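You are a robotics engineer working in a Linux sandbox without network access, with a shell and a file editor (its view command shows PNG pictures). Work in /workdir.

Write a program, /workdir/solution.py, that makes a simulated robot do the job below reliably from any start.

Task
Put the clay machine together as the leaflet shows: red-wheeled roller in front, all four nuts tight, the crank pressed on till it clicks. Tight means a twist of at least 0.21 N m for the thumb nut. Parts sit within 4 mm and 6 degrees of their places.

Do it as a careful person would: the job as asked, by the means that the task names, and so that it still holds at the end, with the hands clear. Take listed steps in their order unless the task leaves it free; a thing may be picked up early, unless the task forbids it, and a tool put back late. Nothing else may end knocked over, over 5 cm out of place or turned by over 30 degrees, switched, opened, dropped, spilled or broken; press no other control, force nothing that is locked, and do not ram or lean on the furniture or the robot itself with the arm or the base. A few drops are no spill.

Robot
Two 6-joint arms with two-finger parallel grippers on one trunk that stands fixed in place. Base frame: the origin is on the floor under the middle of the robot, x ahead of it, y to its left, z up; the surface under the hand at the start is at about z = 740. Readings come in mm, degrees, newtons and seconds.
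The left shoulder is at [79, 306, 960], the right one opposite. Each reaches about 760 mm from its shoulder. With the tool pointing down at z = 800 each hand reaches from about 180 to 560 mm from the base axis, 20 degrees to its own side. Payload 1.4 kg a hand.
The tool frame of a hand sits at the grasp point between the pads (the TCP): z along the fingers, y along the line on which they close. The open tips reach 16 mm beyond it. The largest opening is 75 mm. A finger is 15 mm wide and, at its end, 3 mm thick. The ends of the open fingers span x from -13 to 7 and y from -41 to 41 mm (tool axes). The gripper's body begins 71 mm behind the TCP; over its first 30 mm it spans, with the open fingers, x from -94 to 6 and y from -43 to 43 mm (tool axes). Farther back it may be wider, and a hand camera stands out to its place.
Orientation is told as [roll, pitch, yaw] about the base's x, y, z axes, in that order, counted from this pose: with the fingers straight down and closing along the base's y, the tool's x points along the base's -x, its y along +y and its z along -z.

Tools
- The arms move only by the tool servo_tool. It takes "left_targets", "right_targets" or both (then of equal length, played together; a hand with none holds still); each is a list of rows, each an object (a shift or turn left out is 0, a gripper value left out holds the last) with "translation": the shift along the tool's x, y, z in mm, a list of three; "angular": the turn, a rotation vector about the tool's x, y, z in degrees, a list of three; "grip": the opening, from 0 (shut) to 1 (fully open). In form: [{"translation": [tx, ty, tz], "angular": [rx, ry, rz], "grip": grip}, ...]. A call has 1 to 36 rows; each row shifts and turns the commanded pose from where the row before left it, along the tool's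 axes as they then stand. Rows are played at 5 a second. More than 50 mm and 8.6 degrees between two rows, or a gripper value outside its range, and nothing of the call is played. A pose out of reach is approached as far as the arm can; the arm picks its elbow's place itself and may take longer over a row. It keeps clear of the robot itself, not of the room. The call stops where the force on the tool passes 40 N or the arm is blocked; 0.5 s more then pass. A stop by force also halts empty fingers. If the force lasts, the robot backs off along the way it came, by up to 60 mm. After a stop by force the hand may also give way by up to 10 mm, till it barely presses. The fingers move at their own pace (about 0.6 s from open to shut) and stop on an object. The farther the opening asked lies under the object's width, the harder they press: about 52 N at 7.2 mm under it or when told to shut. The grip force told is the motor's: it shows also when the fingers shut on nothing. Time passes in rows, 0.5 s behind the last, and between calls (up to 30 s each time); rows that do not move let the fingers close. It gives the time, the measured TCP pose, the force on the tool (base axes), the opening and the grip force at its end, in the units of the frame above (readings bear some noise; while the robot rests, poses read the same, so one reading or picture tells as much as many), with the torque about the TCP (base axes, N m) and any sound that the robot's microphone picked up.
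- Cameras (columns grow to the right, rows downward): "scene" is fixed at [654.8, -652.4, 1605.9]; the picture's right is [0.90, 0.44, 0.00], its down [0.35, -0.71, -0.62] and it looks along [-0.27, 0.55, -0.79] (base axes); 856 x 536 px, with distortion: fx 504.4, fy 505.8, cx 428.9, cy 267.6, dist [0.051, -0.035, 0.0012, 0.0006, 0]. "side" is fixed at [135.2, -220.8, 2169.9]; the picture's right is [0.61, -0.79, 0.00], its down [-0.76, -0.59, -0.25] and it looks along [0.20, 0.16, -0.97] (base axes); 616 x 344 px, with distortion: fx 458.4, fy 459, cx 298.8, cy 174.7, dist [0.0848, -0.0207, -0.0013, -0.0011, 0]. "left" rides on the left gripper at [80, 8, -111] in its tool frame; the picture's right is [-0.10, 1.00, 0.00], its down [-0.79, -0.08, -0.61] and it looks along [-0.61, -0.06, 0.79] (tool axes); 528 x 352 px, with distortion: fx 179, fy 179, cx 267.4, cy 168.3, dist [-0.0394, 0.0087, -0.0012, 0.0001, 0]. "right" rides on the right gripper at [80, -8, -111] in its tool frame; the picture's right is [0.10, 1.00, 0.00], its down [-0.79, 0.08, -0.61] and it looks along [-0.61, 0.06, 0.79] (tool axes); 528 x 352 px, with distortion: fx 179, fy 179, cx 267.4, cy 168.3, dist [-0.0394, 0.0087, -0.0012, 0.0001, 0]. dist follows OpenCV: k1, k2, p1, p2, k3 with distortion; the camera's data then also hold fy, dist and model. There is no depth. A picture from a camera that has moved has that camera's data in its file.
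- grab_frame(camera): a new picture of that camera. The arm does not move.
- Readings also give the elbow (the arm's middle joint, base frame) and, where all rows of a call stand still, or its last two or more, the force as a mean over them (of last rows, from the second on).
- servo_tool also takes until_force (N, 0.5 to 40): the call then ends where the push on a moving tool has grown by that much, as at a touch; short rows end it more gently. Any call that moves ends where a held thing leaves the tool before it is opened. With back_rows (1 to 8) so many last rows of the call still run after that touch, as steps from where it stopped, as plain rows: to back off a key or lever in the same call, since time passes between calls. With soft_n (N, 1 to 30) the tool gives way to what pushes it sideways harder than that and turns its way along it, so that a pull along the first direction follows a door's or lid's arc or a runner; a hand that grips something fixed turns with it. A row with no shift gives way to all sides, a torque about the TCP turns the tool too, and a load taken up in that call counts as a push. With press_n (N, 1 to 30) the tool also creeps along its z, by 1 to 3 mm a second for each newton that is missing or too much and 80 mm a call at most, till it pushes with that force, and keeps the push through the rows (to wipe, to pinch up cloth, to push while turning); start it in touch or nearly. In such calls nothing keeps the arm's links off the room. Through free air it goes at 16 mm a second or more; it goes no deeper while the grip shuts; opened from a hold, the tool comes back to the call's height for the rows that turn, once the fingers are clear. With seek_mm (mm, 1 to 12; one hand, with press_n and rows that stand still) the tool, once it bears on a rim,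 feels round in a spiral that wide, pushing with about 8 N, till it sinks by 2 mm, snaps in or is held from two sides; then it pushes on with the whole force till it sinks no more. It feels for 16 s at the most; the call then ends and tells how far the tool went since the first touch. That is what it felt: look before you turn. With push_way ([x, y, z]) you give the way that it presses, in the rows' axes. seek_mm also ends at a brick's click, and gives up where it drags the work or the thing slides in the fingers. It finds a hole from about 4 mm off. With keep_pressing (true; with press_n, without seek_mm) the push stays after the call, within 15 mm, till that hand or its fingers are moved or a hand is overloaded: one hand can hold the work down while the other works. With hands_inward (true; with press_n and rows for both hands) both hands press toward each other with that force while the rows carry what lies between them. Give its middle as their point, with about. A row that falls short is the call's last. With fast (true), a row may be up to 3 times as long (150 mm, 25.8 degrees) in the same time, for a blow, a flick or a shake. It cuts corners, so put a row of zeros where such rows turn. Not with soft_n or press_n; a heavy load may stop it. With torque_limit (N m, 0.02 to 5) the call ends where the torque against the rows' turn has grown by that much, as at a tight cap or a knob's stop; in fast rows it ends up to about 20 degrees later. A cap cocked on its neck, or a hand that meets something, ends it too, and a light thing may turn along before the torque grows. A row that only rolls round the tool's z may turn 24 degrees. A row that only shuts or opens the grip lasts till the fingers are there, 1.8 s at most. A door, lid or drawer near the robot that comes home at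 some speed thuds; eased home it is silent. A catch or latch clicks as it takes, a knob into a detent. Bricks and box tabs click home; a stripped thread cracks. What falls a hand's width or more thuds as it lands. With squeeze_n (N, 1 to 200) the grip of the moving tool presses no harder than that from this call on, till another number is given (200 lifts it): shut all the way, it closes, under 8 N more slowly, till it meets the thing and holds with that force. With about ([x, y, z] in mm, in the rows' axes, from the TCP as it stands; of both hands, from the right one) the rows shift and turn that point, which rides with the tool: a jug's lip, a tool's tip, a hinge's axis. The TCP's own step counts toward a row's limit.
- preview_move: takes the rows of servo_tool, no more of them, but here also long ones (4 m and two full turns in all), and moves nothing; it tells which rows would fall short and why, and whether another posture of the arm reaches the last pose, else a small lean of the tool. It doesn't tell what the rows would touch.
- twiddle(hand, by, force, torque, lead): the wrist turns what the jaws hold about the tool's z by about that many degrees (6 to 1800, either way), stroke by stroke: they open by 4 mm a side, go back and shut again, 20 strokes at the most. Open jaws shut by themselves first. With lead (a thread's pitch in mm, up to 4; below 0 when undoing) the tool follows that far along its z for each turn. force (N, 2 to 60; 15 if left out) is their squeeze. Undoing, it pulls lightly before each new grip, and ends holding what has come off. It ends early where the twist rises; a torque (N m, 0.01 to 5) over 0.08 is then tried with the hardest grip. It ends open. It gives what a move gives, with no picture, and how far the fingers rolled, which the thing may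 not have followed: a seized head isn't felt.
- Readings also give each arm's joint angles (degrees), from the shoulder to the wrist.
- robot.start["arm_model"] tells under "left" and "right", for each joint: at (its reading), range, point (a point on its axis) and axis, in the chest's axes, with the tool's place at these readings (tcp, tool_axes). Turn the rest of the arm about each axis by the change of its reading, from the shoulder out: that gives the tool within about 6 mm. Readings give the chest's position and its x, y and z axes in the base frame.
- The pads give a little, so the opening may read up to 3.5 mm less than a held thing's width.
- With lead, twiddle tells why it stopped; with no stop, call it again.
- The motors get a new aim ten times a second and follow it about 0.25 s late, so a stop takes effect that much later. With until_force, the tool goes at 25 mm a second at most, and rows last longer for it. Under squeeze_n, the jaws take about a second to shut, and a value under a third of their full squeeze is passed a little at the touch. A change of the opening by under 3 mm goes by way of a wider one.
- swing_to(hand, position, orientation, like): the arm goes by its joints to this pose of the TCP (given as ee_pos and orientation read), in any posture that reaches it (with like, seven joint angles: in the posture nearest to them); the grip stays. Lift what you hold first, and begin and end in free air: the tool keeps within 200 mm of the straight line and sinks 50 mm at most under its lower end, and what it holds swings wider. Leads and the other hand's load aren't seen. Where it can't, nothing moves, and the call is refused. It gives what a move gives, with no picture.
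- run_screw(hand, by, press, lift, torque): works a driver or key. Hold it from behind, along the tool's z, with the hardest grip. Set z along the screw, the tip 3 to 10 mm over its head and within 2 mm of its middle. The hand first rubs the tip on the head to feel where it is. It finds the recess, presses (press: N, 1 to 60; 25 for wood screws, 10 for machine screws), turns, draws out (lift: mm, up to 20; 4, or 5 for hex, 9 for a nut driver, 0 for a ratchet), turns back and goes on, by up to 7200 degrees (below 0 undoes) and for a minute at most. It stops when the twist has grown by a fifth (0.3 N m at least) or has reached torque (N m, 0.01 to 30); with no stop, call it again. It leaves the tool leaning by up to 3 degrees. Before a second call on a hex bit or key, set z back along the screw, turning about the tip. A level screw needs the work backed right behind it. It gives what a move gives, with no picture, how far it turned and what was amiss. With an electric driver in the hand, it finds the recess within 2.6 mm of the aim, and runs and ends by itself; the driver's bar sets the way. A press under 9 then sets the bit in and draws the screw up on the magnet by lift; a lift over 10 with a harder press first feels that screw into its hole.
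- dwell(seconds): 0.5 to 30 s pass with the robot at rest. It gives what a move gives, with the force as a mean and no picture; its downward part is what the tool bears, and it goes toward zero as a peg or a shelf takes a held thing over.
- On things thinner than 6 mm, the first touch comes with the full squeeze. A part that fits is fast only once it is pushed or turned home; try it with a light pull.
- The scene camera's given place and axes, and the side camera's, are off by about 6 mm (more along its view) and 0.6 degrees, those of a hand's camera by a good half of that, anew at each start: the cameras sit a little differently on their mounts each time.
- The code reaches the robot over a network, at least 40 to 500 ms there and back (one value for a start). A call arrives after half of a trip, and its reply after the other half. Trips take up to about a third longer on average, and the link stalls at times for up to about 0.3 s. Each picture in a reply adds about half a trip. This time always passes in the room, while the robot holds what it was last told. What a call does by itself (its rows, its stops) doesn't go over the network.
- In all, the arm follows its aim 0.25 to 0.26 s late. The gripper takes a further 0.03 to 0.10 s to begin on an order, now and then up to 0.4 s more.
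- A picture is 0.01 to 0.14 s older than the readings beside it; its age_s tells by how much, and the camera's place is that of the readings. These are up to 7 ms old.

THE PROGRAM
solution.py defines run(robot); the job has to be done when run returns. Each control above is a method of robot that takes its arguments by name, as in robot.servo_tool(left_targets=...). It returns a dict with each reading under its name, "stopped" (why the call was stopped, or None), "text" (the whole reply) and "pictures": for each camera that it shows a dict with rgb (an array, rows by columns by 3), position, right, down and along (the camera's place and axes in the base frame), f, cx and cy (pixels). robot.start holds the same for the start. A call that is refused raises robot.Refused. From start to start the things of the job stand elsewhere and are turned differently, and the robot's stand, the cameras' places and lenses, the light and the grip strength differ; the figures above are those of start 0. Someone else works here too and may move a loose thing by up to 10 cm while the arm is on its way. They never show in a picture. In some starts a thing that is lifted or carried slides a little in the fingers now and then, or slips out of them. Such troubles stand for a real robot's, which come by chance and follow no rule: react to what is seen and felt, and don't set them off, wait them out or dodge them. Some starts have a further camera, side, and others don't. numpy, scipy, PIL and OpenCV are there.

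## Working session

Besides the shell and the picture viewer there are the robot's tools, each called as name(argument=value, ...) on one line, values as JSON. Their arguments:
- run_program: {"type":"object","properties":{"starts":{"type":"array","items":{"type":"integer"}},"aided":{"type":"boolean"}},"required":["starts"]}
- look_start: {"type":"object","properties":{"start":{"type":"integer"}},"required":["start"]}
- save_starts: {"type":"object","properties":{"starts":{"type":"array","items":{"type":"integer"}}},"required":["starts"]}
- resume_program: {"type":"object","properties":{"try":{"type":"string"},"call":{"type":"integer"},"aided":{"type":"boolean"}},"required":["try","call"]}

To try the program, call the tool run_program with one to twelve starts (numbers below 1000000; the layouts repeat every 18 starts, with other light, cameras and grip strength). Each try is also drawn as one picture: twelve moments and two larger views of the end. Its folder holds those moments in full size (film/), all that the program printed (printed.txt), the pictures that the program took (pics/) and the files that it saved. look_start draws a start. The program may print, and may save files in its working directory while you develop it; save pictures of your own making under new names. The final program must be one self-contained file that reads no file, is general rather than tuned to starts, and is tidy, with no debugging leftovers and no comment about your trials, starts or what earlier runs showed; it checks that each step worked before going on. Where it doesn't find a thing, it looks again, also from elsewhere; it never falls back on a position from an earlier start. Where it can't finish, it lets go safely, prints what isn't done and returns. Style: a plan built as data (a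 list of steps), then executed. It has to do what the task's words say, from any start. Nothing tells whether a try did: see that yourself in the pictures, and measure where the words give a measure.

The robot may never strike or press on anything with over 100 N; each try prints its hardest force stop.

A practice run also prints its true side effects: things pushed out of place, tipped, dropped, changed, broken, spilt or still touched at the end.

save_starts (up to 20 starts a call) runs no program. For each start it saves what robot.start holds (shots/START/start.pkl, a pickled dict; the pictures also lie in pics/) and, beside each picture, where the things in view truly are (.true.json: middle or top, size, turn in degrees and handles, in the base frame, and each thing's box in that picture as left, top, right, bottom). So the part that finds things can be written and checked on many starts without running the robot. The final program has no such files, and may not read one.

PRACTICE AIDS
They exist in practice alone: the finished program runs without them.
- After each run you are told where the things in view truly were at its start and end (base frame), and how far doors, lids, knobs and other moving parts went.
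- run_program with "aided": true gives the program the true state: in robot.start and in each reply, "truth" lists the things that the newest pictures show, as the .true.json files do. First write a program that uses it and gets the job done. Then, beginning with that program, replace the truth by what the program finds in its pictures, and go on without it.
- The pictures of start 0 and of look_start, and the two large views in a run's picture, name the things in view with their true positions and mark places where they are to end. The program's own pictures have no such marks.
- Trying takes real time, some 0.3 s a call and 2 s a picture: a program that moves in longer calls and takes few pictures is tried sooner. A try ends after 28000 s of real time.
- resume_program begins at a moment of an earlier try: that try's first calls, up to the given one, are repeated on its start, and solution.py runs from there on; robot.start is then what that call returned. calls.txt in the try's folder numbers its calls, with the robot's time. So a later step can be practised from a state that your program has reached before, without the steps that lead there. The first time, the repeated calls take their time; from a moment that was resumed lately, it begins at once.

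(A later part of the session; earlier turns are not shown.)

View /workdir/v/a.png

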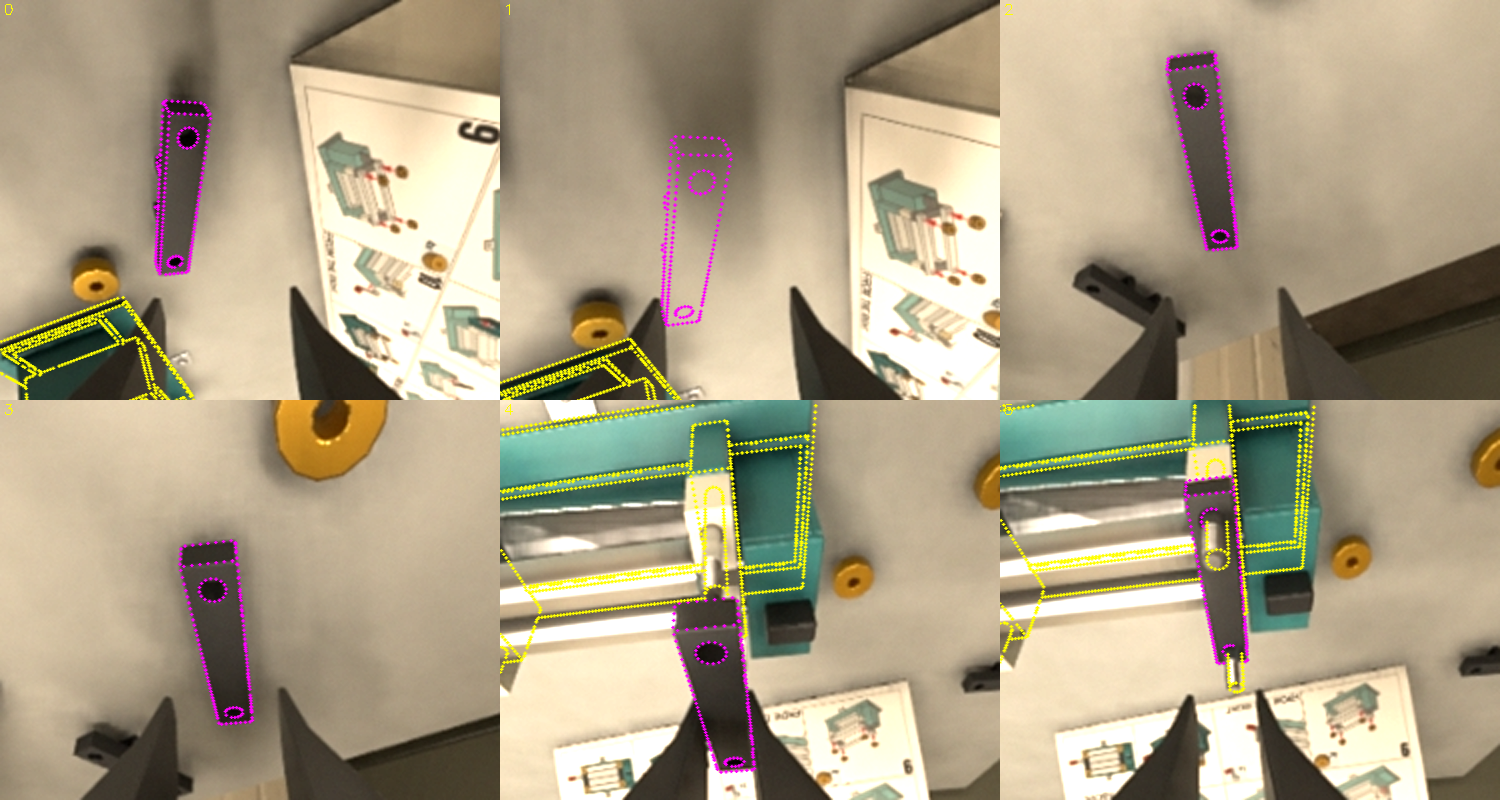

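```bash
cd /workdir && wc -l src/* dev/*
```

```text
     8 src/00_head.py
   174 src/10_geometry.py
    71 src/20_linkage.py
   107 src/22_drive.py
   120 src/25_shapes.py
    46 src/27_parts.py
   188 src/30_view.py
    74 src/32_calibration.py
   102 src/40_hand.py
   153 src/45_grasps.py
   134 src/50_bench.py
   135 src/60_handling.py
    51 src/80_plan.py
    19 dev/a2.py
    82 dev/base.py
     1 dev/cal.pkl
    15 dev/cam.py
    20 dev/e1.py
    24 dev/e2.py
    12 dev/e3.py
    40 dev/e4.py
    27 dev/e5.py
    22 dev/e6.py
    13 dev/e7.py
    13 dev/e8.py
    37 dev/env.py
    14 dev/f1.py
    16 dev/f2.py
    27 dev/f3.py
    14 dev/f4.py
    38 dev/f5.py
    37 dev/f6.py
    28 dev/f7.py
    26 dev/f8.py
     0 dev/frames.json
    37 dev/g1.py
    26 dev/g2.py
     8 dev/g3.py
    27 dev/g4.py
    23 dev/h1.py
    36 dev/harness.py
    43 dev/leaf.py
    22 dev/lg.py
     4 dev/mk.sh
    32 dev/p3.py
    15 dev/r1.py
    16 dev/r2.py
    59 dev/shapes0.py
    13 dev/show.py
    16 dev/t.py
    20 dev/t2.py
   262 dev/true16.pkl
    12 dev/truth.py
     1 dev/views.txt
    23 dev/x0.py
    17 dev/x1.py
    16 dev/x2.py
    27 dev/x3.py
    12 dev/x4.py
    12 dev/zoom.py
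  2667 total
```

```bash
cd /workdir && cat src/00_head* src/10_geometry* src/20_linkage* src/22_drive*
```

```text
from dataclasses import dataclass
from functools import cache
from itertools import product

import cv2
import numpy as np
from scipy.spatial import ConvexHull
from scipy.spatial.transform import Rotation
# ---------------------------------------------------------------- geometry

EX, EY, EZ = np.eye(3)


def turn(axis, degrees):
    return cv2.Rodrigues(np.radians(degrees) * np.asarray(axis, float))[0]


def rotvec(rotation):
    return Rotation.from_matrix(rotation).as_rotvec()


def pose(position=(0, 0, 0), rotation=np.eye(3)):
    result = np.eye(4)
    result[:3, :3], result[:3, 3] = rotation, position
    return result


def poses(positions, rotations):
    """A stack of poses."""
    result = np.zeros(np.broadcast_shapes(np.shape(positions)[:-1], np.shape(rotations)[:-2]) + (4, 4))
    result[..., :3, :3], result[..., :3, 3], result[..., 3, 3] = rotations, positions, 1
    return result


def flat_pose(x, y, z, yaw=0.0):
    return pose((x, y, z), turn(EZ, yaw))


def inverse(a):
    return pose(-a[:3, :3].T @ a[:3, 3], a[:3, :3].T)


def carry(a, points):
    return np.asarray(points, float) @ a[:3, :3].T + a[:3, 3]


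def nudge(six):
    """The pose given by a shift (mm) and a rotation vector (radians)."""
    return pose(six[:3], cv2.Rodrigues(np.asarray(six[3:], float))[0])


def as_six(a):
    return np.concatenate([a[..., :3, 3], rotvec(a[..., :3, :3])], -1)


def yaw_of(a):
    return np.degrees(np.arctan2(a[1, 0] - a[0, 1], a[0, 0] + a[1, 1]))


def tilt_of(a):
    return np.degrees(np.arccos(np.clip(a[2, 2], -1, 1)))


def wrap(degrees):
    return (degrees + 180) % 360 - 180


def unit(vectors):
    return vectors / (np.linalg.norm(vectors, axis=-1, keepdims=True) + 1e-12)


def spread(shift, angle):
    """Standard deviations of a pose, from millimetres and degrees."""
    return np.r_[np.broadcast_to(shift, 3), np.radians(np.broadcast_to(angle, 3))]


class Shape:
    """A union of convex solids, with points sampled along the edges that a picture can show."""

    SPACING = 2.5

    def __init__(self):
        self.solids, self.rods, self.samples = [], [], []

    def add_edge(self, a, b, first, second):
        count = max(1, int(np.linalg.norm(b - a) / self.SPACING + 0.37))
        for share in (np.arange(count) + 0.5) / count:
            self.samples.append((a + share * (b - a), unit(b - a), first, second))

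    def prism(self, axis, low, high, outline, edges=True):
        """Extrudes a convex, counter-clockwise outline along a coordinate axis."""
        w, u, v = np.roll(np.eye(3), -axis, axis=0)
        corners = np.array([p * u + q * v for p, q in outline])
        following = np.roll(corners, -1, axis=0)
        normals = unit(np.cross(following - corners, w))
        self.solids.append((np.vstack([normals, w, -w]), np.r_[(normals * corners).sum(1), high, -low]))
        for i in range(len(corners) if edges else 0):
            self.add_edge(corners[i] + low * w, following[i] + low * w, normals[i], -w)
            self.add_edge(corners[i] + high * w, following[i] + high * w, normals[i], w)
            if normals[i] @ normals[i - 1] < 0.9:
                self.add_edge(corners[i] + low * w, corners[i] + high * w, normals[i], normals[i - 1])
        return self

    def box(self, x, y, z):
        (x0, x1), (y0, y1) = sorted(x), sorted(y)
        return self.prism(2, z[0], z[1], [(x0, y0), (x1, y0), (x1, y1), (x0, y1)])

    def ring(self, axis, level, centre, radius, facing=0):
        """A circular edge: the rim of a rod's end (facing +1 or -1) or of a hole (0)."""
        w, u, v = np.roll(np.eye(3), -axis, axis=0)
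        count = 16 if radius < 7.3 else 32
        for angle in np.arange(count) * 2 * np.pi / count:
            out = np.cos(angle) * u + np.sin(angle) * v
            point = level * w + centre[0] * u + centre[1] * v + radius * out
            self.samples.append((point, np.cross(w, out), out * abs(facing), facing * w))
        return self

    def rod(self, axis, low, high, centre, radius):
        w, u, v = np.roll(np.eye(3), -axis, axis=0)
        angles = np.arange(12) * np.pi / 6
        self.prism(axis, low, high, np.c_[np.cos(angles), np.sin(angles)] * radius + centre, edges=False)
        middle = centre[0] * u + centre[1] * v
        self.rods.append((middle + low * w, middle + high * w, radius))
        return self.ring(axis, low, centre, radius, -1).ring(axis, high, centre, radius, 1)

    def hull(self, corners):
        planes = np.unique(ConvexHull(corners).equations.round(5), axis=0)
        self.solids.append((planes[:, :3], -planes[:, 3]))
        return self

    def line(self, corners):
        for a, b in zip(corners, corners[1:]):
            self.add_edge(a, b, np.zeros(3), np.zeros(3))
        return self

    def contains(self, points, margin=0.0):
        inside = np.zeros(len(points), bool)
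        for normals, offsets in self.solids:
            inside |= (points @ normals.T <= offsets + margin).all(1)
        return inside

    def finish(self):
        """Drops the edges that lie buried or flat where two solids meet."""
        points, tangents, first, second = map(np.array, zip(*self.samples))
        filled = sum(self.contains(points + 0.7 * (i * first + j * second)).astype(int)
                     for i in (-1, 1) for j in (-1, 1))
        self.kept = (filled % 2 == 1) | ~first.any(1)
        self.points, self.tangents = points[self.kept], tangents[self.kept]
        self.low, self.high = points.min(0), points.max(0)
        return self

    def gap(self, points, far=30.0):
        """Roughly how near the nearest of the points comes to the shape; below zero where one is inside."""
        points = points[((points > self.low - far) & (points < self.high + far)).all(1)]
        return min([far, *((points @ normals.T - offsets).max(1).min(initial=far) for normals, offsets in self.solids)])

    def hides(self, eye, points, margin=-0.25):
        """Tells for each point whether this shape lies between it and the eye."""
        hidden = np.zeros(len(points), bool)
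        for normals, offsets in self.solids:
            gap = offsets + margin - normals @ eye
            rate = (points - eye) @ normals.T + 1e-9
            share = gap / rate
            enter = np.where(rate < 0, share, 0).max(1)
            leave = np.where(rate > 0, share, 1).min(1)
            hidden |= np.maximum(enter, 0) < np.minimum(leave, 1)
        return hidden

    def contours(self, eye):
        """All edge points and their directions, with the rods' outlines as the eye sees them."""
        points, tangents = [self.points], [self.tangents]
        for a, b, radius in self.rods:
            along = unit(b - a)
            toward = eye - a - along * ((eye - a) @ along)
            lean = min(radius / (np.linalg.norm(toward) + 1e-9), 1)
            count = max(1, int(np.linalg.norm(b - a) / self.SPACING + 0.37))
            line = a + np.outer((np.arange(count) + 0.5) / count, b - a)
            for side in (-1, 1):
                out = lean * unit(toward) + side * np.sqrt(1 - lean ** 2) * np.cross(along, unit(toward))
                points.append(line + radius * out)
                tangents.append(np.tile(along, (count, 1)))
        return np.vstack(points), np.vstack(tangents)
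# ---------------------------------------------------------------- arm kinematics

JOINTS = [0, 1, 3, 4, 5, 6]


def angle_about(axis, a, b):
    """The turn about an axis, in degrees, that brings direction a to direction b."""
    return np.degrees(np.arctan2(np.cross(a, b) @ axis, (a * b).sum(-1) - (a @ axis) * (b @ axis)))


def moved(motions, vector, weight=1):
    """A point (weight 1) or a direction (weight 0) after each of the motions."""
    return motions[..., :3, :3] @ vector + weight * motions[..., :3, 3]


class Linkage:
    """The nominal geometry of one arm; angles and poses may come in stacks."""

    def __init__(self, start, side):
        model = start["arm_model"][side]
        chest = pose(start["chest position"], Rotation.from_matrix(np.transpose(start["chest axes"])).as_matrix())
        self.zero = np.array(model["at"])[JOINTS]
        self.limits = np.array(model["range"])[JOINTS]
        self.points = carry(chest, np.array(model["point"])[JOINTS])
        self.axes = unit(np.array(model["axis"])[JOINTS] @ chest[:3, :3].T)
        self.home = chest @ pose(model["tcp"], Rotation.from_matrix(np.transpose(model["tool_axes"])).as_matrix())
        self.twists = np.zeros((6, 4, 4))
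        for twist, axis, point in zip(self.twists, self.axes, self.points):
            twist[:3, :3], twist[:3, 3] = np.cross(np.eye(3), axis), np.cross(point, axis)

    def spin(self, joint, degrees):
        angle, twist = np.radians(degrees)[..., None, None], self.twists[joint]
        return np.eye(4) + np.sin(angle) * twist + (1 - np.cos(angle)) * (twist @ twist)

    def links(self, angles):
        """How each link has moved from where the model shows it."""
        motions = [self.spin(0, angles[..., 0] - self.zero[0])]
        for joint in range(1, 6):
            motions.append(motions[-1] @ self.spin(joint, angles[..., joint] - self.zero[joint]))
        return motions

    def forward(self, angles):
        return self.links(angles)[-1] @ self.home

    def jacobian(self, angles):
        """Shift (mm) and turn (radians) of the tool for one radian of each joint, in the base's axes."""
        motions = self.links(angles)
        tool = (motions[-1] @ self.home)[:3, 3]
        axes = np.array([moved(motion, axis, 0) for motion, axis in zip(motions, self.axes)])
        points = np.array([moved(motion, point) for motion, point in zip(motions, self.points)])
        return np.c_[np.cross(axes, tool - points), axes].T

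    def solve(self, tool):
        """Joint angles for tool poses. Beyond its reach the arm comes out stretched straight."""
        points, axes, normal = self.points, self.axes, self.axes[1]
        wrist = points[4] + axes[4] * ((points[5] - points[4]) @ axes[4])
        motion = tool @ inverse(self.home)
        base = angle_about(axes[0], wrist - points[0], moved(motion, wrist) - points[0])
        motion = self.spin(0, -base) @ motion
        last = moved(motion, axes[5], 0)
        lean = np.degrees(np.arcsin(np.clip(last @ normal, -1, 1)) - np.arcsin(axes[5] @ normal))
        lean = lean * np.sign(np.cross(axes[4], axes[5]) @ normal)
        pitch = angle_about(normal, moved(self.spin(4, lean), axes[5], 0), last)
        rest = self.spin(4, -lean) @ self.spin(3, -pitch) @ motion
        roll = angle_about(axes[5], axes[4], moved(rest, axes[4], 0))
        upper, fore = points[2] - points[1], points[3] - points[2]
        span = moved(motion, wrist) + moved(self.spin(3, pitch), points[3] - wrist, 0) - points[1]
        bend = ((span ** 2).sum(-1) - upper @ upper - fore @ fore) / (2 * np.sqrt((upper @ upper) * (fore @ fore)))
        elbow = np.degrees(np.arccos(np.clip(bend, -1, 1))) - angle_about(normal, upper, fore)
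        shoulder = angle_about(normal, upper + moved(self.spin(2, elbow), fore, 0), span)
        return wrap(self.zero + np.stack([base, shoulder, elbow, pitch - shoulder - elbow, lean, roll], -1))
# ---------------------------------------------------------------- moving the joints

STIFFNESS = np.array([80, 80, 80, 12, 10, 10]) * 1000.0


def read_pose(reply, side):
    rotation = Rotation.from_euler("xyz", reply[side + "_orientation"], degrees=True).as_matrix()
    return pose(reply[side + "_ee_pos"], rotation * [-1, 1, -1])


def eased(count):
    share = np.linspace(0, 1, count + 1)[1:]
    return share * share * (3 - 2 * share)


class Drive:
    """Moves one arm through joint angles, leading each joint by the lag that friction and load cause."""

    def __init__(self, robot, side):
        self.robot, self.side = robot, side
        self.linkage = Linkage(robot.start, side)
        self.lag = np.array([0.4, 1.55, 0.85, 0.85, 0.9, 0.95])
        self.sag = np.zeros(6)
        self.weight = 0.0
        self.adrift = False
        self.slack = np.zeros(6)
        self.aim = self.angles = self.linkage.solve(read_pose(robot.start, side))
        self.read(robot.start)

    def read(self, reply):
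        before, self.reply = self.angles, reply
        self.angles = self.linkage.solve(read_pose(reply, self.side))
        self.slack = np.clip(self.slack + (self.angles - before) / 0.2, -1, 1)
        self.width = reply[self.side + "_width"]
        self.force = np.array(reply[self.side + "_contact_force"])
        self.torque = np.array(reply[self.side + "_ft_torque"])
        if "commanded pose is now the measured" in reply["text"]:
            self.aim = self.angles

    def rows_to(self, aim):
        """The rows that lead from the present aim to the next."""
        count = 1
        while True:
            poses = self.linkage.forward(np.linspace(self.aim, aim, count + 1))
            steps = as_six(np.linalg.inv(poses[:-1]) @ poses[1:])
            shifts, turns = steps[:, :3], np.degrees(steps[:, 3:])
            if np.linalg.norm(shifts, axis=1).max() < 49 and np.linalg.norm(turns, axis=1).max() < 8.5:
                self.aim = aim
                return [{"translation": s.tolist(), "angular": t.tolist()} for s, t in zip(shifts, turns)]
            count += 1

    def send(self, aims, grips=None, **options):
        """Plays the aims, with the openings (mm) that grips gives by index; tells whether all were played."""
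        waiting = list(enumerate(aims))
        while waiting:
            rows = []
            while waiting and len(rows) < 33:
                index, aim = waiting.pop(0)
                rows += self.rows_to(aim)
                if grips and index in grips:
                    rows[-1]["grip"] = float(np.clip(grips[index] / 75, 0, 1))
            self.read(self.robot.servo_tool(**{self.side + "_targets": rows}, **options))
            if any("out of reach" in key for key in self.reply):
                self.adrift = True
            if self.reply["stopped"] or self.adrift:
                return False
        return True

    def relax(self):
        """Takes the aim back to where the arm is, so that it stops pressing."""
        self.send([self.resting(self.angles)] * 2)

    def anchor(self):
        """Commands the present pose outright, so that the aim is known again."""
        self.aim, self.adrift = self.resting(self.angles), False
        tool = self.linkage.forward(self.aim)
        orientation = Rotation.from_matrix(tool[:3, :3] * [-1, 1, -1]).as_euler("xyz", degrees=True)
        self.read(self.robot.swing_to(hand=self.side, position=tool[:3, 3].tolist(), orientation=orientation.tolist(),
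                                      like=self.reply[self.side + "_joint angles"]))

    def yielding(self, angles, force):
        """How far, in degrees, the aims must lead the joints for the tool to push with a force."""
        return np.degrees(np.asarray(force) @ self.linkage.jacobian(angles)[:3] / STIFFNESS)

    def resting(self, angles):
        return angles + self.sag + self.yielding(angles, self.weight * EZ)

    def leading(self, path, start):
        """Aims for a path of joint angles, and the way in which each joint moves last."""
        aims, ways, turned = [], np.zeros(6), start
        for angles in path:
            moves = abs(angles - turned) > 0.12 * (ways * (angles - turned) <= 0)
            ways = np.where(moves, np.sign(angles - turned), ways)
            turned = np.where(moves, angles, turned)
            aims.append(self.resting(angles) + ways * self.lag)
        return aims, ways

    def follow(self, path, grip=None, free=True):
        """Takes the joints along a path. In free air, what they miss by corrects the next lead."""
        before = self.angles
        aims, ways = self.leading(path, before)
        done = self.send([*aims, aims[-1], self.resting(path[-1])], None if grip is None else {0: grip})
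        if done and free:
            miss = np.clip(path[-1] - self.angles, -0.8, 0.8) * abs(ways)
            self.sag = np.clip(self.sag + 0.25 * miss, -3, 3)
            self.lag = np.clip(self.lag + 0.1 * miss * ways, 0.1, 2.5)
        return done
```

```bash
cd /workdir && cat src/25_shapes* src/27_parts* src/30_view*
```

```text
# ---------------------------------------------------------------- the gripper and the machine's parts
# Machine axes: x away from the robot, y to its left, z up, from the table midway between the studs.

TABLE = 740.0
STUD_X, STUD_Y, STUD_TOP, WALL_TOP, PLATE_TOP = 37.0, 75.0, 127.0, 60.0, 9.0

# Cross-sections of a finger in tool axes: z, far x, near x, thickness.
FINGER = np.array([(16, 4.5, 5.4, 1.4), (13.5, -5.4, 6.5, 2.4), (10, -9.1, 6.5, 3.2), (6, -12.7, 6.5, 3.9),
                   (-1, -18.5, 6.5, 5.1), (-9.5, -23.6, 6.5, 6.6), (-14, -26.4, 6.5, 7.8), (-22, -31.5, 6.5, 11.2),
                   (-31, -38, 6.5, 15), (-42, -45, 6.5, 19.6), (-52, -50, 6.5, 23.6), (-70, -60, 6.5, 26)])


def finger_outline(width):
    """The edges of both fingers that the hand's camera sees against the background."""
    z, far, near, thickness = FINGER.T
    shape = Shape()
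    for side in (-1, 1):
        shape.line(np.c_[near, side * (width / 2 + thickness), z][:11])
        shape.line(np.c_[far, np.full(len(z), side * width / 2), z][:8])
    return shape.finish()


def finger_sections(width, side):
    return np.array([[(far, side * width / 2, z), (near, side * width / 2, z),
                      (near, side * (width / 2 + thickness), z), (far, side * (width / 2 + thickness), z)]
                     for z, far, near, thickness in FINGER])


def lattice(*spans):
    """All points of a grid; each span is a list of coordinates."""
    return np.array(list(product(*spans)), float)


@cache
def gripper_points(width):
    """Points on the fingers, the gripper's body and its camera, in tool axes."""
    fingers = []
    for z in np.r_[16, np.arange(13.5, -70, -6)]:
        far, near, thickness = (np.interp(-z, -FINGER[:, 0], column) for column in FINGER.T[1:])
        faces = np.outer((-1, 1), (width / 2, width / 2 + thickness)).ravel()
        fingers.append(lattice(np.linspace(far, near, 2 + int((near - far) / 7)), faces, [z]))
    body = lattice(np.linspace(-94, 6, 13), np.linspace(-43, 43, 11), [-71])
    back = lattice((-94, -44, 6), (-50, 0, 50), (-101, -140))
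    stalk = lattice(np.linspace(16, 76, 6), (-20, 0, 20), [-125])
    camera = lattice((75, 88, 101), (-21, -7, 7, 21), (-110, -135))
    return np.vstack([*fingers, body, back, stalk, camera])


def frame_shape():
    shape = Shape().box((-54.8, 54.8), (-88.8, 126.8), (2, PLATE_TOP))
    for side in (-1, 1):
        shape.box((-47.3, 47.3), (side * STUD_Y - 8.5, side * STUD_Y + 8.5), (PLATE_TOP, WALL_TOP))
        shape.box((side * 27.9, side * 31.2), (8.5 - STUD_Y, STUD_Y - 8.5), (PLATE_TOP, 11))
        shape.box((side * 33.4, side * 36.9), (STUD_Y + 8.5, 123.9), (PLATE_TOP, 10.5))
        for row in (-1, 1):
            shape.rod(2, WALL_TOP, STUD_TOP, (row * STUD_X, side * STUD_Y), 3.85)
    return shape.box((-33.4, 33.4), (120.4, 123.9), (PLATE_TOP, 10.5)).finish()


def block_shape():
    shape = Shape().box((-47, 47), (-9, 9), (0, 7))
    shape.prism(1, -9, 9, [(7, -8.8), (21.8, -8.8), (28, -6.1), (28, 6.1), (21.8, 8.8), (7, 8.8)])
    for side in (-1, 1):
        outline = [(7, 18.2), (21.8, 18.2), (28, 20.9), (28, 47), (7, 47)]
        shape.prism(1, -9, 9, [(z, side * x) for z, x in outline[::side]]).ring(2, 28, (side * STUD_X, 0), 4.55)
    return shape.finish()


def keeper_shape():
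    shape = Shape().box((-47, 47), (-9, 9), (0, 11))
    for side in (-1, 1):
        shape.box((side * 10.5, side * 16.5), (-7.5, 7.5), (-12, 0)).ring(2, 11, (side * STUD_X, 0), 4.55)
    return shape.finish()


def bar_shape():
    return Shape().box((-9, 9), (-86, 86), (0, 12)).ring(2, 12, (0, -STUD_Y), 4.7).ring(2, 12, (0, STUD_Y), 4.7).finish()


def nut_shape():
    return Shape().rod(2, 0, 16, (0, 0), 13.8).ring(2, 16, (0, 0), 4.1).finish()


def roller_shape(driven):
    shape = Shape().rod(1, -65, 65, (0, 0), 13).rod(1, 65, 90, (0, 0), 4).rod(1, 90, 103, (0, 0), 13)
    if driven:
        shape.rod(1, -94, -89.5, (0, 0), 6.5)
    return shape.rod(1, -109.5 if driven else -88, -65, (0, 0), 4).finish()


def pan_shape():
    shape = Shape().box((-26.3, 26.3), (-61.3, 61.3), (0, 1.2))
    for side in (-1, 1):
        shape.box((side * 26.3, side * 27.5), (-58, 58), (0, 20)).box((-23, 23), (side * 61.3, side * 62.5), (0, 20))
    shape.finish()
    level = abs(shape.tangents[:, 2]) < 0.5
    shape.points, shape.tangents = shape.points[level], shape.tangents[level]
    return shape


def cover_shape():
    shape = Shape().box((-33, 33), (-16.5, 16.5), (82, 85)).box((-33, 33), (13.5, 16.5), (0, 82))
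    for side in (-1, 1):
        shape.box((side * 30, side * 33), (-16.5, 13.5), (0, 82))
    return shape.box((-5.4, 5.4), (-8.7, 12.7), (85, 103)).finish()


def crank_shape():
    shape = Shape().rod(1, -28, 0, (0, 0), 10.2).rod(1, -58, -28, (0, 49.5), 9.3).rod(1, -28, -22.4, (0, 49.5), 9.3)
    return shape.box((0, 49.5), (-28, -22.4), (-9.3, 9.3)).ring(1, 0, (0, 0), 4.3).finish()


def rest_shape():
    return Shape().box((-55, 55), (-55, 55), (0, 7)).finish()


def leaflet_shape():
    """The room that the standing leaflet takes up behind the machine."""
    shape = Shape().prism(1, -260, 260, [(0, 170), (275, 312), (0, 440)])
    return shape.finish()
@dataclass(eq=False)
class Kind:
    """One sort of part. Its axes are those that it has in the finished machine."""

    name: str
    shape: Shape
    rest: float                   # height of its origin while it lies ready
    turns: tuple = (0, 180)       # turns about the vertical after which it looks the same
    holds: tuple = ()             # where the fingertips go, the tool's azimuth there, the width between the pads
    opening: float = 24.0         # how much wider than the part the fingers come down
    skew: float = 0.0             # degrees by which the closing jaws may turn it on the table
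    lean: float = 0.0             # degrees by which it may be tilted across the jaws while it is set in
    weight: float = 0.5           # newtons


def holds(spots, azimuths, width):
    return tuple((spot, azimuth, width) for spot in spots for azimuth in azimuths)


ALONG, ACROSS = (0, 180), (-90, 90)
FRAME = Kind("frame", frame_shape(), 0, (0,))
REST = Kind("roller rest", rest_shape(), 0)
LEAFLET = Kind("leaflet", leaflet_shape(), 0)
PAN = Kind("crumb pan", pan_shape(), 0, holds=holds([(0, y, 5) for y in (0, -20, 20)], ACROSS, 55), skew=5, lean=8)
BLOCK = Kind("bearing block", block_shape(), 0, holds=holds([(0, 0, 4)], ALONG, 18), skew=45)
DRIVE_ROLLER = Kind("drive roller", roller_shape(True), 20, (0,), holds([(0, 0, -8)], ACROSS, 26), lean=16, weight=2)
IDLE_ROLLER = Kind("idle roller", roller_shape(False), 20, (0,), holds([(0, 0, -7)], ACROSS, 26), lean=16, weight=2)
COVER = Kind("drive cover", cover_shape(), 0, (0,),
             holds([(0, 2, 88)], ALONG, 21.4) + holds([(0, 2, 88)], ACROSS, 10.8), skew=15)
KEEPER = Kind("roller keeper", keeper_shape(), 12, holds=holds([(0, 0, -1)], ALONG, 18), skew=45)
BAR = Kind("tie bar", bar_shape(), 0, holds=holds([(0, y, 1.5) for y in (0, -25, 25)], ACROSS, 18), skew=35, lean=16)
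NUT = Kind("thumb nut", nut_shape(), 0, tuple(range(0, 360, 15)), holds([(0, 0, 3)], (0,), 27.6))
CRANK = Kind("crank", crank_shape(), 10.2, (0,), holds([(25, -25.2, -7)], ALONG, 5.6), opening=16, skew=15)


@dataclass(eq=False)
class Thing:
    kind: Kind
    place: np.ndarray
    fitted: bool = False

    def gap(self, points):
        return self.kind.shape.gap(carry(inverse(self.place), points))

    def points(self):
        return carry(self.place, self.kind.shape.points)
# ---------------------------------------------------------------- pictures and edge fitting

class View:
    """One picture with its lens, prepared for measuring edges."""

    def __init__(self, picture):
        self.rgb = picture["rgb"]
        self.size = np.array(self.rgb.shape[1::-1])
        self.focal = np.array([picture["f"], picture.get("fy", picture["f"])])
        self.centre = np.array([picture["cx"], picture["cy"]])
        self.lens = np.array(picture.get("dist", np.zeros(5)), float)
        axes = np.array([picture["right"], picture["down"], picture["along"]], float).T
        self.camera = pose(picture["position"], Rotation.from_matrix(axes).as_matrix())
        smooth = cv2.GaussianBlur(self.rgb.astype(np.float32), (0, 0), 0.6)
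        mixing = np.array([[0.33, 0.34, 0.33], [0.7, -0.7, 0], [0.35, 0.35, -0.7]], np.float32)
        self.channels = smooth @ mixing.T
        self.brightness = cv2.GaussianBlur(self.channels[..., 0], (0, 0), 3)
        self.free = np.ones(self.rgb.shape[:2], np.uint8)
        self.maps = {}

    def project(self, points):
        """Pixels of points that are given in the camera's axes."""
        x, y = np.moveaxis(np.clip(points[..., :2] / np.maximum(points[..., 2:], 1), -2.2, 2.2), -1, 0)
        k1, k2, p1, p2 = self.lens[:4]
        r2 = x * x + y * y
        near = np.minimum(r2, 4.0 if self.focal[0] < 250 else 1.3)
        radial = 1 + k1 * near + k2 * near * near
        bent = np.stack([x * radial + 2 * p1 * x * y + p2 * (r2 + 2 * x * x),
                         y * radial + p1 * (r2 + 2 * y * y) + 2 * p2 * x * y], -1)
        return bent * self.focal + self.centre

    def rays(self, pixels):
        """Directions, in the camera's axes, of the given pixels."""
        matrix = np.array([[self.focal[0], 0, self.centre[0]], [0, self.focal[1], self.centre[1]], [0, 0, 1]])
        flat = cv2.undistortPoints(np.array(pixels, float).reshape(-1, 1, 2), matrix, self.lens).reshape(-1, 2)
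        return np.c_[flat, np.ones(len(flat))]

    def sample(self, image, pixels, how=cv2.INTER_LINEAR):
        grid = np.asarray(pixels, np.float32).reshape(len(pixels), -1, 2)
        values = cv2.remap(image, grid[..., 0], grid[..., 1], how, borderMode=cv2.BORDER_REPLICATE)
        return values.reshape(np.shape(pixels)[:-1] + image.shape[2:])

    def mask_gripper(self, tool, width):
        """Leaves out what the gripper covers; tool is its pose in the camera's axes."""
        covered = np.zeros_like(self.free)
        body = [(6, y, z) for y in (-width / 2 - 27, width / 2 + 27) for z in (-65, -120)]
        pieces = [np.vstack(pair) for side in (-1, 1) for sections in [finger_sections(width, side)]
                  for pair in zip(sections, sections[1:])]
        for corners in [*pieces, body, [(6, y, z) for y in (-46, 46) for z in (-69, -190)]]:
            pixels = self.project(carry(tool, corners)).astype(np.float32)
            cv2.fillConvexPoly(covered, np.rint(cv2.convexHull(pixels)).astype(int), 1)
        self.free = 1 - cv2.dilate(covered, cv2.getStructuringElement(cv2.MORPH_ELLIPSE, (5, 5)))
        self.maps = {}

    def shows(self, points):
        pixels = self.project(points)
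        inside = (points[:, 2] > 15) & (pixels > 2).all(1) & (pixels < self.size - 3).all(1)
        return inside & (self.sample(self.free, pixels, cv2.INTER_NEAREST) > 0)

    def visible_edges(self, shape, place, others=()):
        """Edge points and directions of a shape at a place (camera axes) that nothing covers."""
        eye = inverse(place)[:3, 3]
        points, tangents = shape.contours(eye)
        seen = carry(place, points)
        keep = self.shows(seen) & ~shape.hides(eye, points)
        for other, other_place in others:
            back = inverse(other_place)
            keep[keep] = ~other.hides(back[:3, 3], carry(back, seen[keep]), 0.3)
        cells = np.floor(self.project(seen[keep]) / 1.6) @ (1, 4096)
        apart = np.flatnonzero(keep)[np.sort(np.unique(cells, return_index=True)[1])]
        return points[apart], tangents[apart]

    def normals(self, seen, directions):
        along = unit(self.project(seen + 0.2 * directions) - self.project(seen))
        return np.c_[-along[:, 1], along[:, 0]]

    def edge_peaks(self, pixels, normals, reach):
        """Offsets and strengths of the edges met along each normal, up to reach pixels away."""
        steps = np.arange(-reach - 1, reach + 1.01, 0.5)
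        line = pixels[:, None] + steps[None, :, None] * normals[:, None]
        along = (normals[:, ::-1] * [1, -1])[:, None]
        profile = sum(self.sample(self.channels, line + k * along, cv2.INTER_CUBIC) for k in (-1.2, 0, 1.2)) / 3
        slope = np.linalg.norm(profile[:, 2:] - profile[:, :-2], axis=2)
        before, here, after = slope[:, :-2], slope[:, 1:-1], slope[:, 2:]
        offsets = steps[2:-2] + 0.25 * (after - before) / np.maximum(2 * here - before - after, 1e-6)
        contrast = here / (self.sample(self.brightness, line[:, 2:-2]) + 25)
        peak = (here > before) & (here >= after) & (contrast > 0.014)
        peak &= self.sample(self.free, line[:, 2:-2], cv2.INTER_NEAREST) > 0
        return np.where(peak, offsets, 0), np.where(peak, contrast / (contrast + 0.04), 0)

    def edge_maps(self, blur):
        """For eight directions, how near each pixel lies to an edge that runs that way."""
        if blur not in self.maps:
            gx, gy = (cv2.Sobel(self.channels, cv2.CV_32F, *order, scale=0.125) for order in ((1, 0), (0, 1)))
            xx, xy, yy = (gx * gx).sum(2), (gx * gy).sum(2), (gy * gy).sum(2)
            angle, slope = 0.5 * np.arctan2(2 * xy, xx - yy), np.sqrt(xx + yy)
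            rows, columns = np.indices(slope.shape, np.float32)
            ahead, behind = (cv2.remap(slope, columns + k * np.cos(angle), rows + k * np.sin(angle), cv2.INTER_LINEAR)
                             for k in (1, -1))
            contrast = np.maximum(slope / (self.brightness + 25) - 0.012, 0)
            strength = contrast / (contrast + 0.03) * (slope >= np.maximum(ahead, behind))
            layers = [cv2.GaussianBlur(strength * np.cos(angle - k * np.pi / 8) ** 16, (0, 0), blur) for k in range(8)]
            layers = np.minimum(np.array(layers) * 2.5 * blur, 1)
            self.maps[blur] = (layers - 0.6 * layers.mean(0)) * self.free
        return self.maps[blur]

    def edge_score(self, pixels, normals, blur):
        """The mean support that sets of edge pixels (last but one axis) find in the picture."""
        ways = np.rint(np.arctan2(normals[..., 1], normals[..., 0]) * 8 / np.pi).astype(int) % 8
        spots = np.rint(pixels).astype(int)
        inside = ((spots >= 0) & (spots < self.size)).all(-1)
        spots = np.clip(spots, 0, self.size - 1)
        return (self.edge_maps(blur)[ways, spots[..., 1], spots[..., 0]] * inside).mean(-1)


class Fit:
    """A shape's place in the camera's axes, with its covariance and how well the edges agree."""

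    def __init__(self, place, covariance=np.eye(6) * 1e6, score=0.0, count=0):
        self.place, self.covariance, self.score, self.count = place, covariance, score, count
        self.support = (score - 0.2) * count


def match_edges(view, points, tangents, place, reach):
    """Measures the picture's edges near the given ones, and how these move with the pose."""
    seen = carry(place, points)
    pixels = view.project(seen)
    normals = view.normals(seen, tangents @ place[:3, :3].T)
    slope = np.stack([((view.project(seen + 0.1 * axis) - pixels) * normals).sum(1) for axis in place[:3, :3].T], 1)
    jacobian = 10 * np.c_[slope, np.cross(points, slope)]
    return (jacobian, *view.edge_peaks(pixels, normals, reach))


def best_peaks(offsets, strengths, predicted, width):
    misses = offsets - predicted[:, None]
    weights = strengths / (1 + (misses / width) ** 2) ** 2
    rows, pick = np.arange(len(offsets)), weights.argmax(1)
    return offsets[rows, pick], weights[rows, pick]


def fit_shape(view, shape, guess, sigma, others=(), start=None, widths=(3.0, 1.8, 1.0, 0.7)):
    """Moves a shape from its guessed place until its edges lie on the picture's.

    sigma is how far the guess may be off: six deviations in the shape's axes, or a covariance.
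    """
    prior = np.linalg.inv(np.diag(sigma ** 2) if np.ndim(sigma) == 1 else sigma)
    place = guess if start is None else start
    for width in widths:
        points, tangents = view.visible_edges(shape, place, others)
        if len(points) < 12:
            return Fit(guess)
        jacobian, offsets, strengths = match_edges(view, points, tangents, place, np.ceil(2 * width + 1))
        drift, step = as_six(inverse(guess) @ place), np.zeros(6)
        trust = 1 / (0.6 + 0.5 * width) ** 2
        for _ in range(6):
            found, weights = best_peaks(offsets, strengths, jacobian @ step, width)
            information = trust * (jacobian.T * weights) @ jacobian + prior
            step = np.linalg.solve(information, trust * jacobian.T @ (weights * found) - prior @ drift)
        place = place @ nudge(step)
    score = best_peaks(offsets, strengths, jacobian @ step, 1.2)[1].mean()
    return Fit(place, np.linalg.inv(information), score, len(points))


def thin_out(count, most):
    return np.linspace(0, count - 1, min(count, most)).astype(int)


def sweep(view, shape, guess, reach, roll, others=(), keep=4):
    """The most promising places that turning the camera by up to reach and roll degrees gives a shape."""
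    points, tangents = view.visible_edges(shape, guess, others)
    if len(points) < 12:
        return []
    some = thin_out(len(points), 90)
    seen, directions = carry(guess, points[some]), tangents[some] @ guess[:3, :3].T
    sight = unit(seen.mean(0))
    across = unit(np.cross(sight, EY))
    pitch = np.degrees(2.2 / view.focal[0])
    pans = np.arange(-np.ceil(reach / pitch), np.ceil(reach / pitch) + 1) * pitch
    rolls = np.arange(-np.ceil(roll / 3), np.ceil(roll / 3) + 1) * 3
    grid = np.stack(np.meshgrid(pans, pans, rolls), -1).reshape(-1, 3)
    turns = Rotation.from_rotvec(grid @ [across, np.cross(sight, across), sight], degrees=True).as_matrix()
    scores = view.edge_score(view.project(seen @ turns.transpose(0, 2, 1)), view.normals(seen, directions), 2.0)
    places = []
    while len(places) < keep and scores.max() > 0:
        best = scores.argmax()
        places.append(pose(rotation=turns[best]) @ guess)
        scores[np.linalg.norm((grid - grid[best]) / [pitch, pitch, 4], axis=1) < 2.1] = 0
    return places
```

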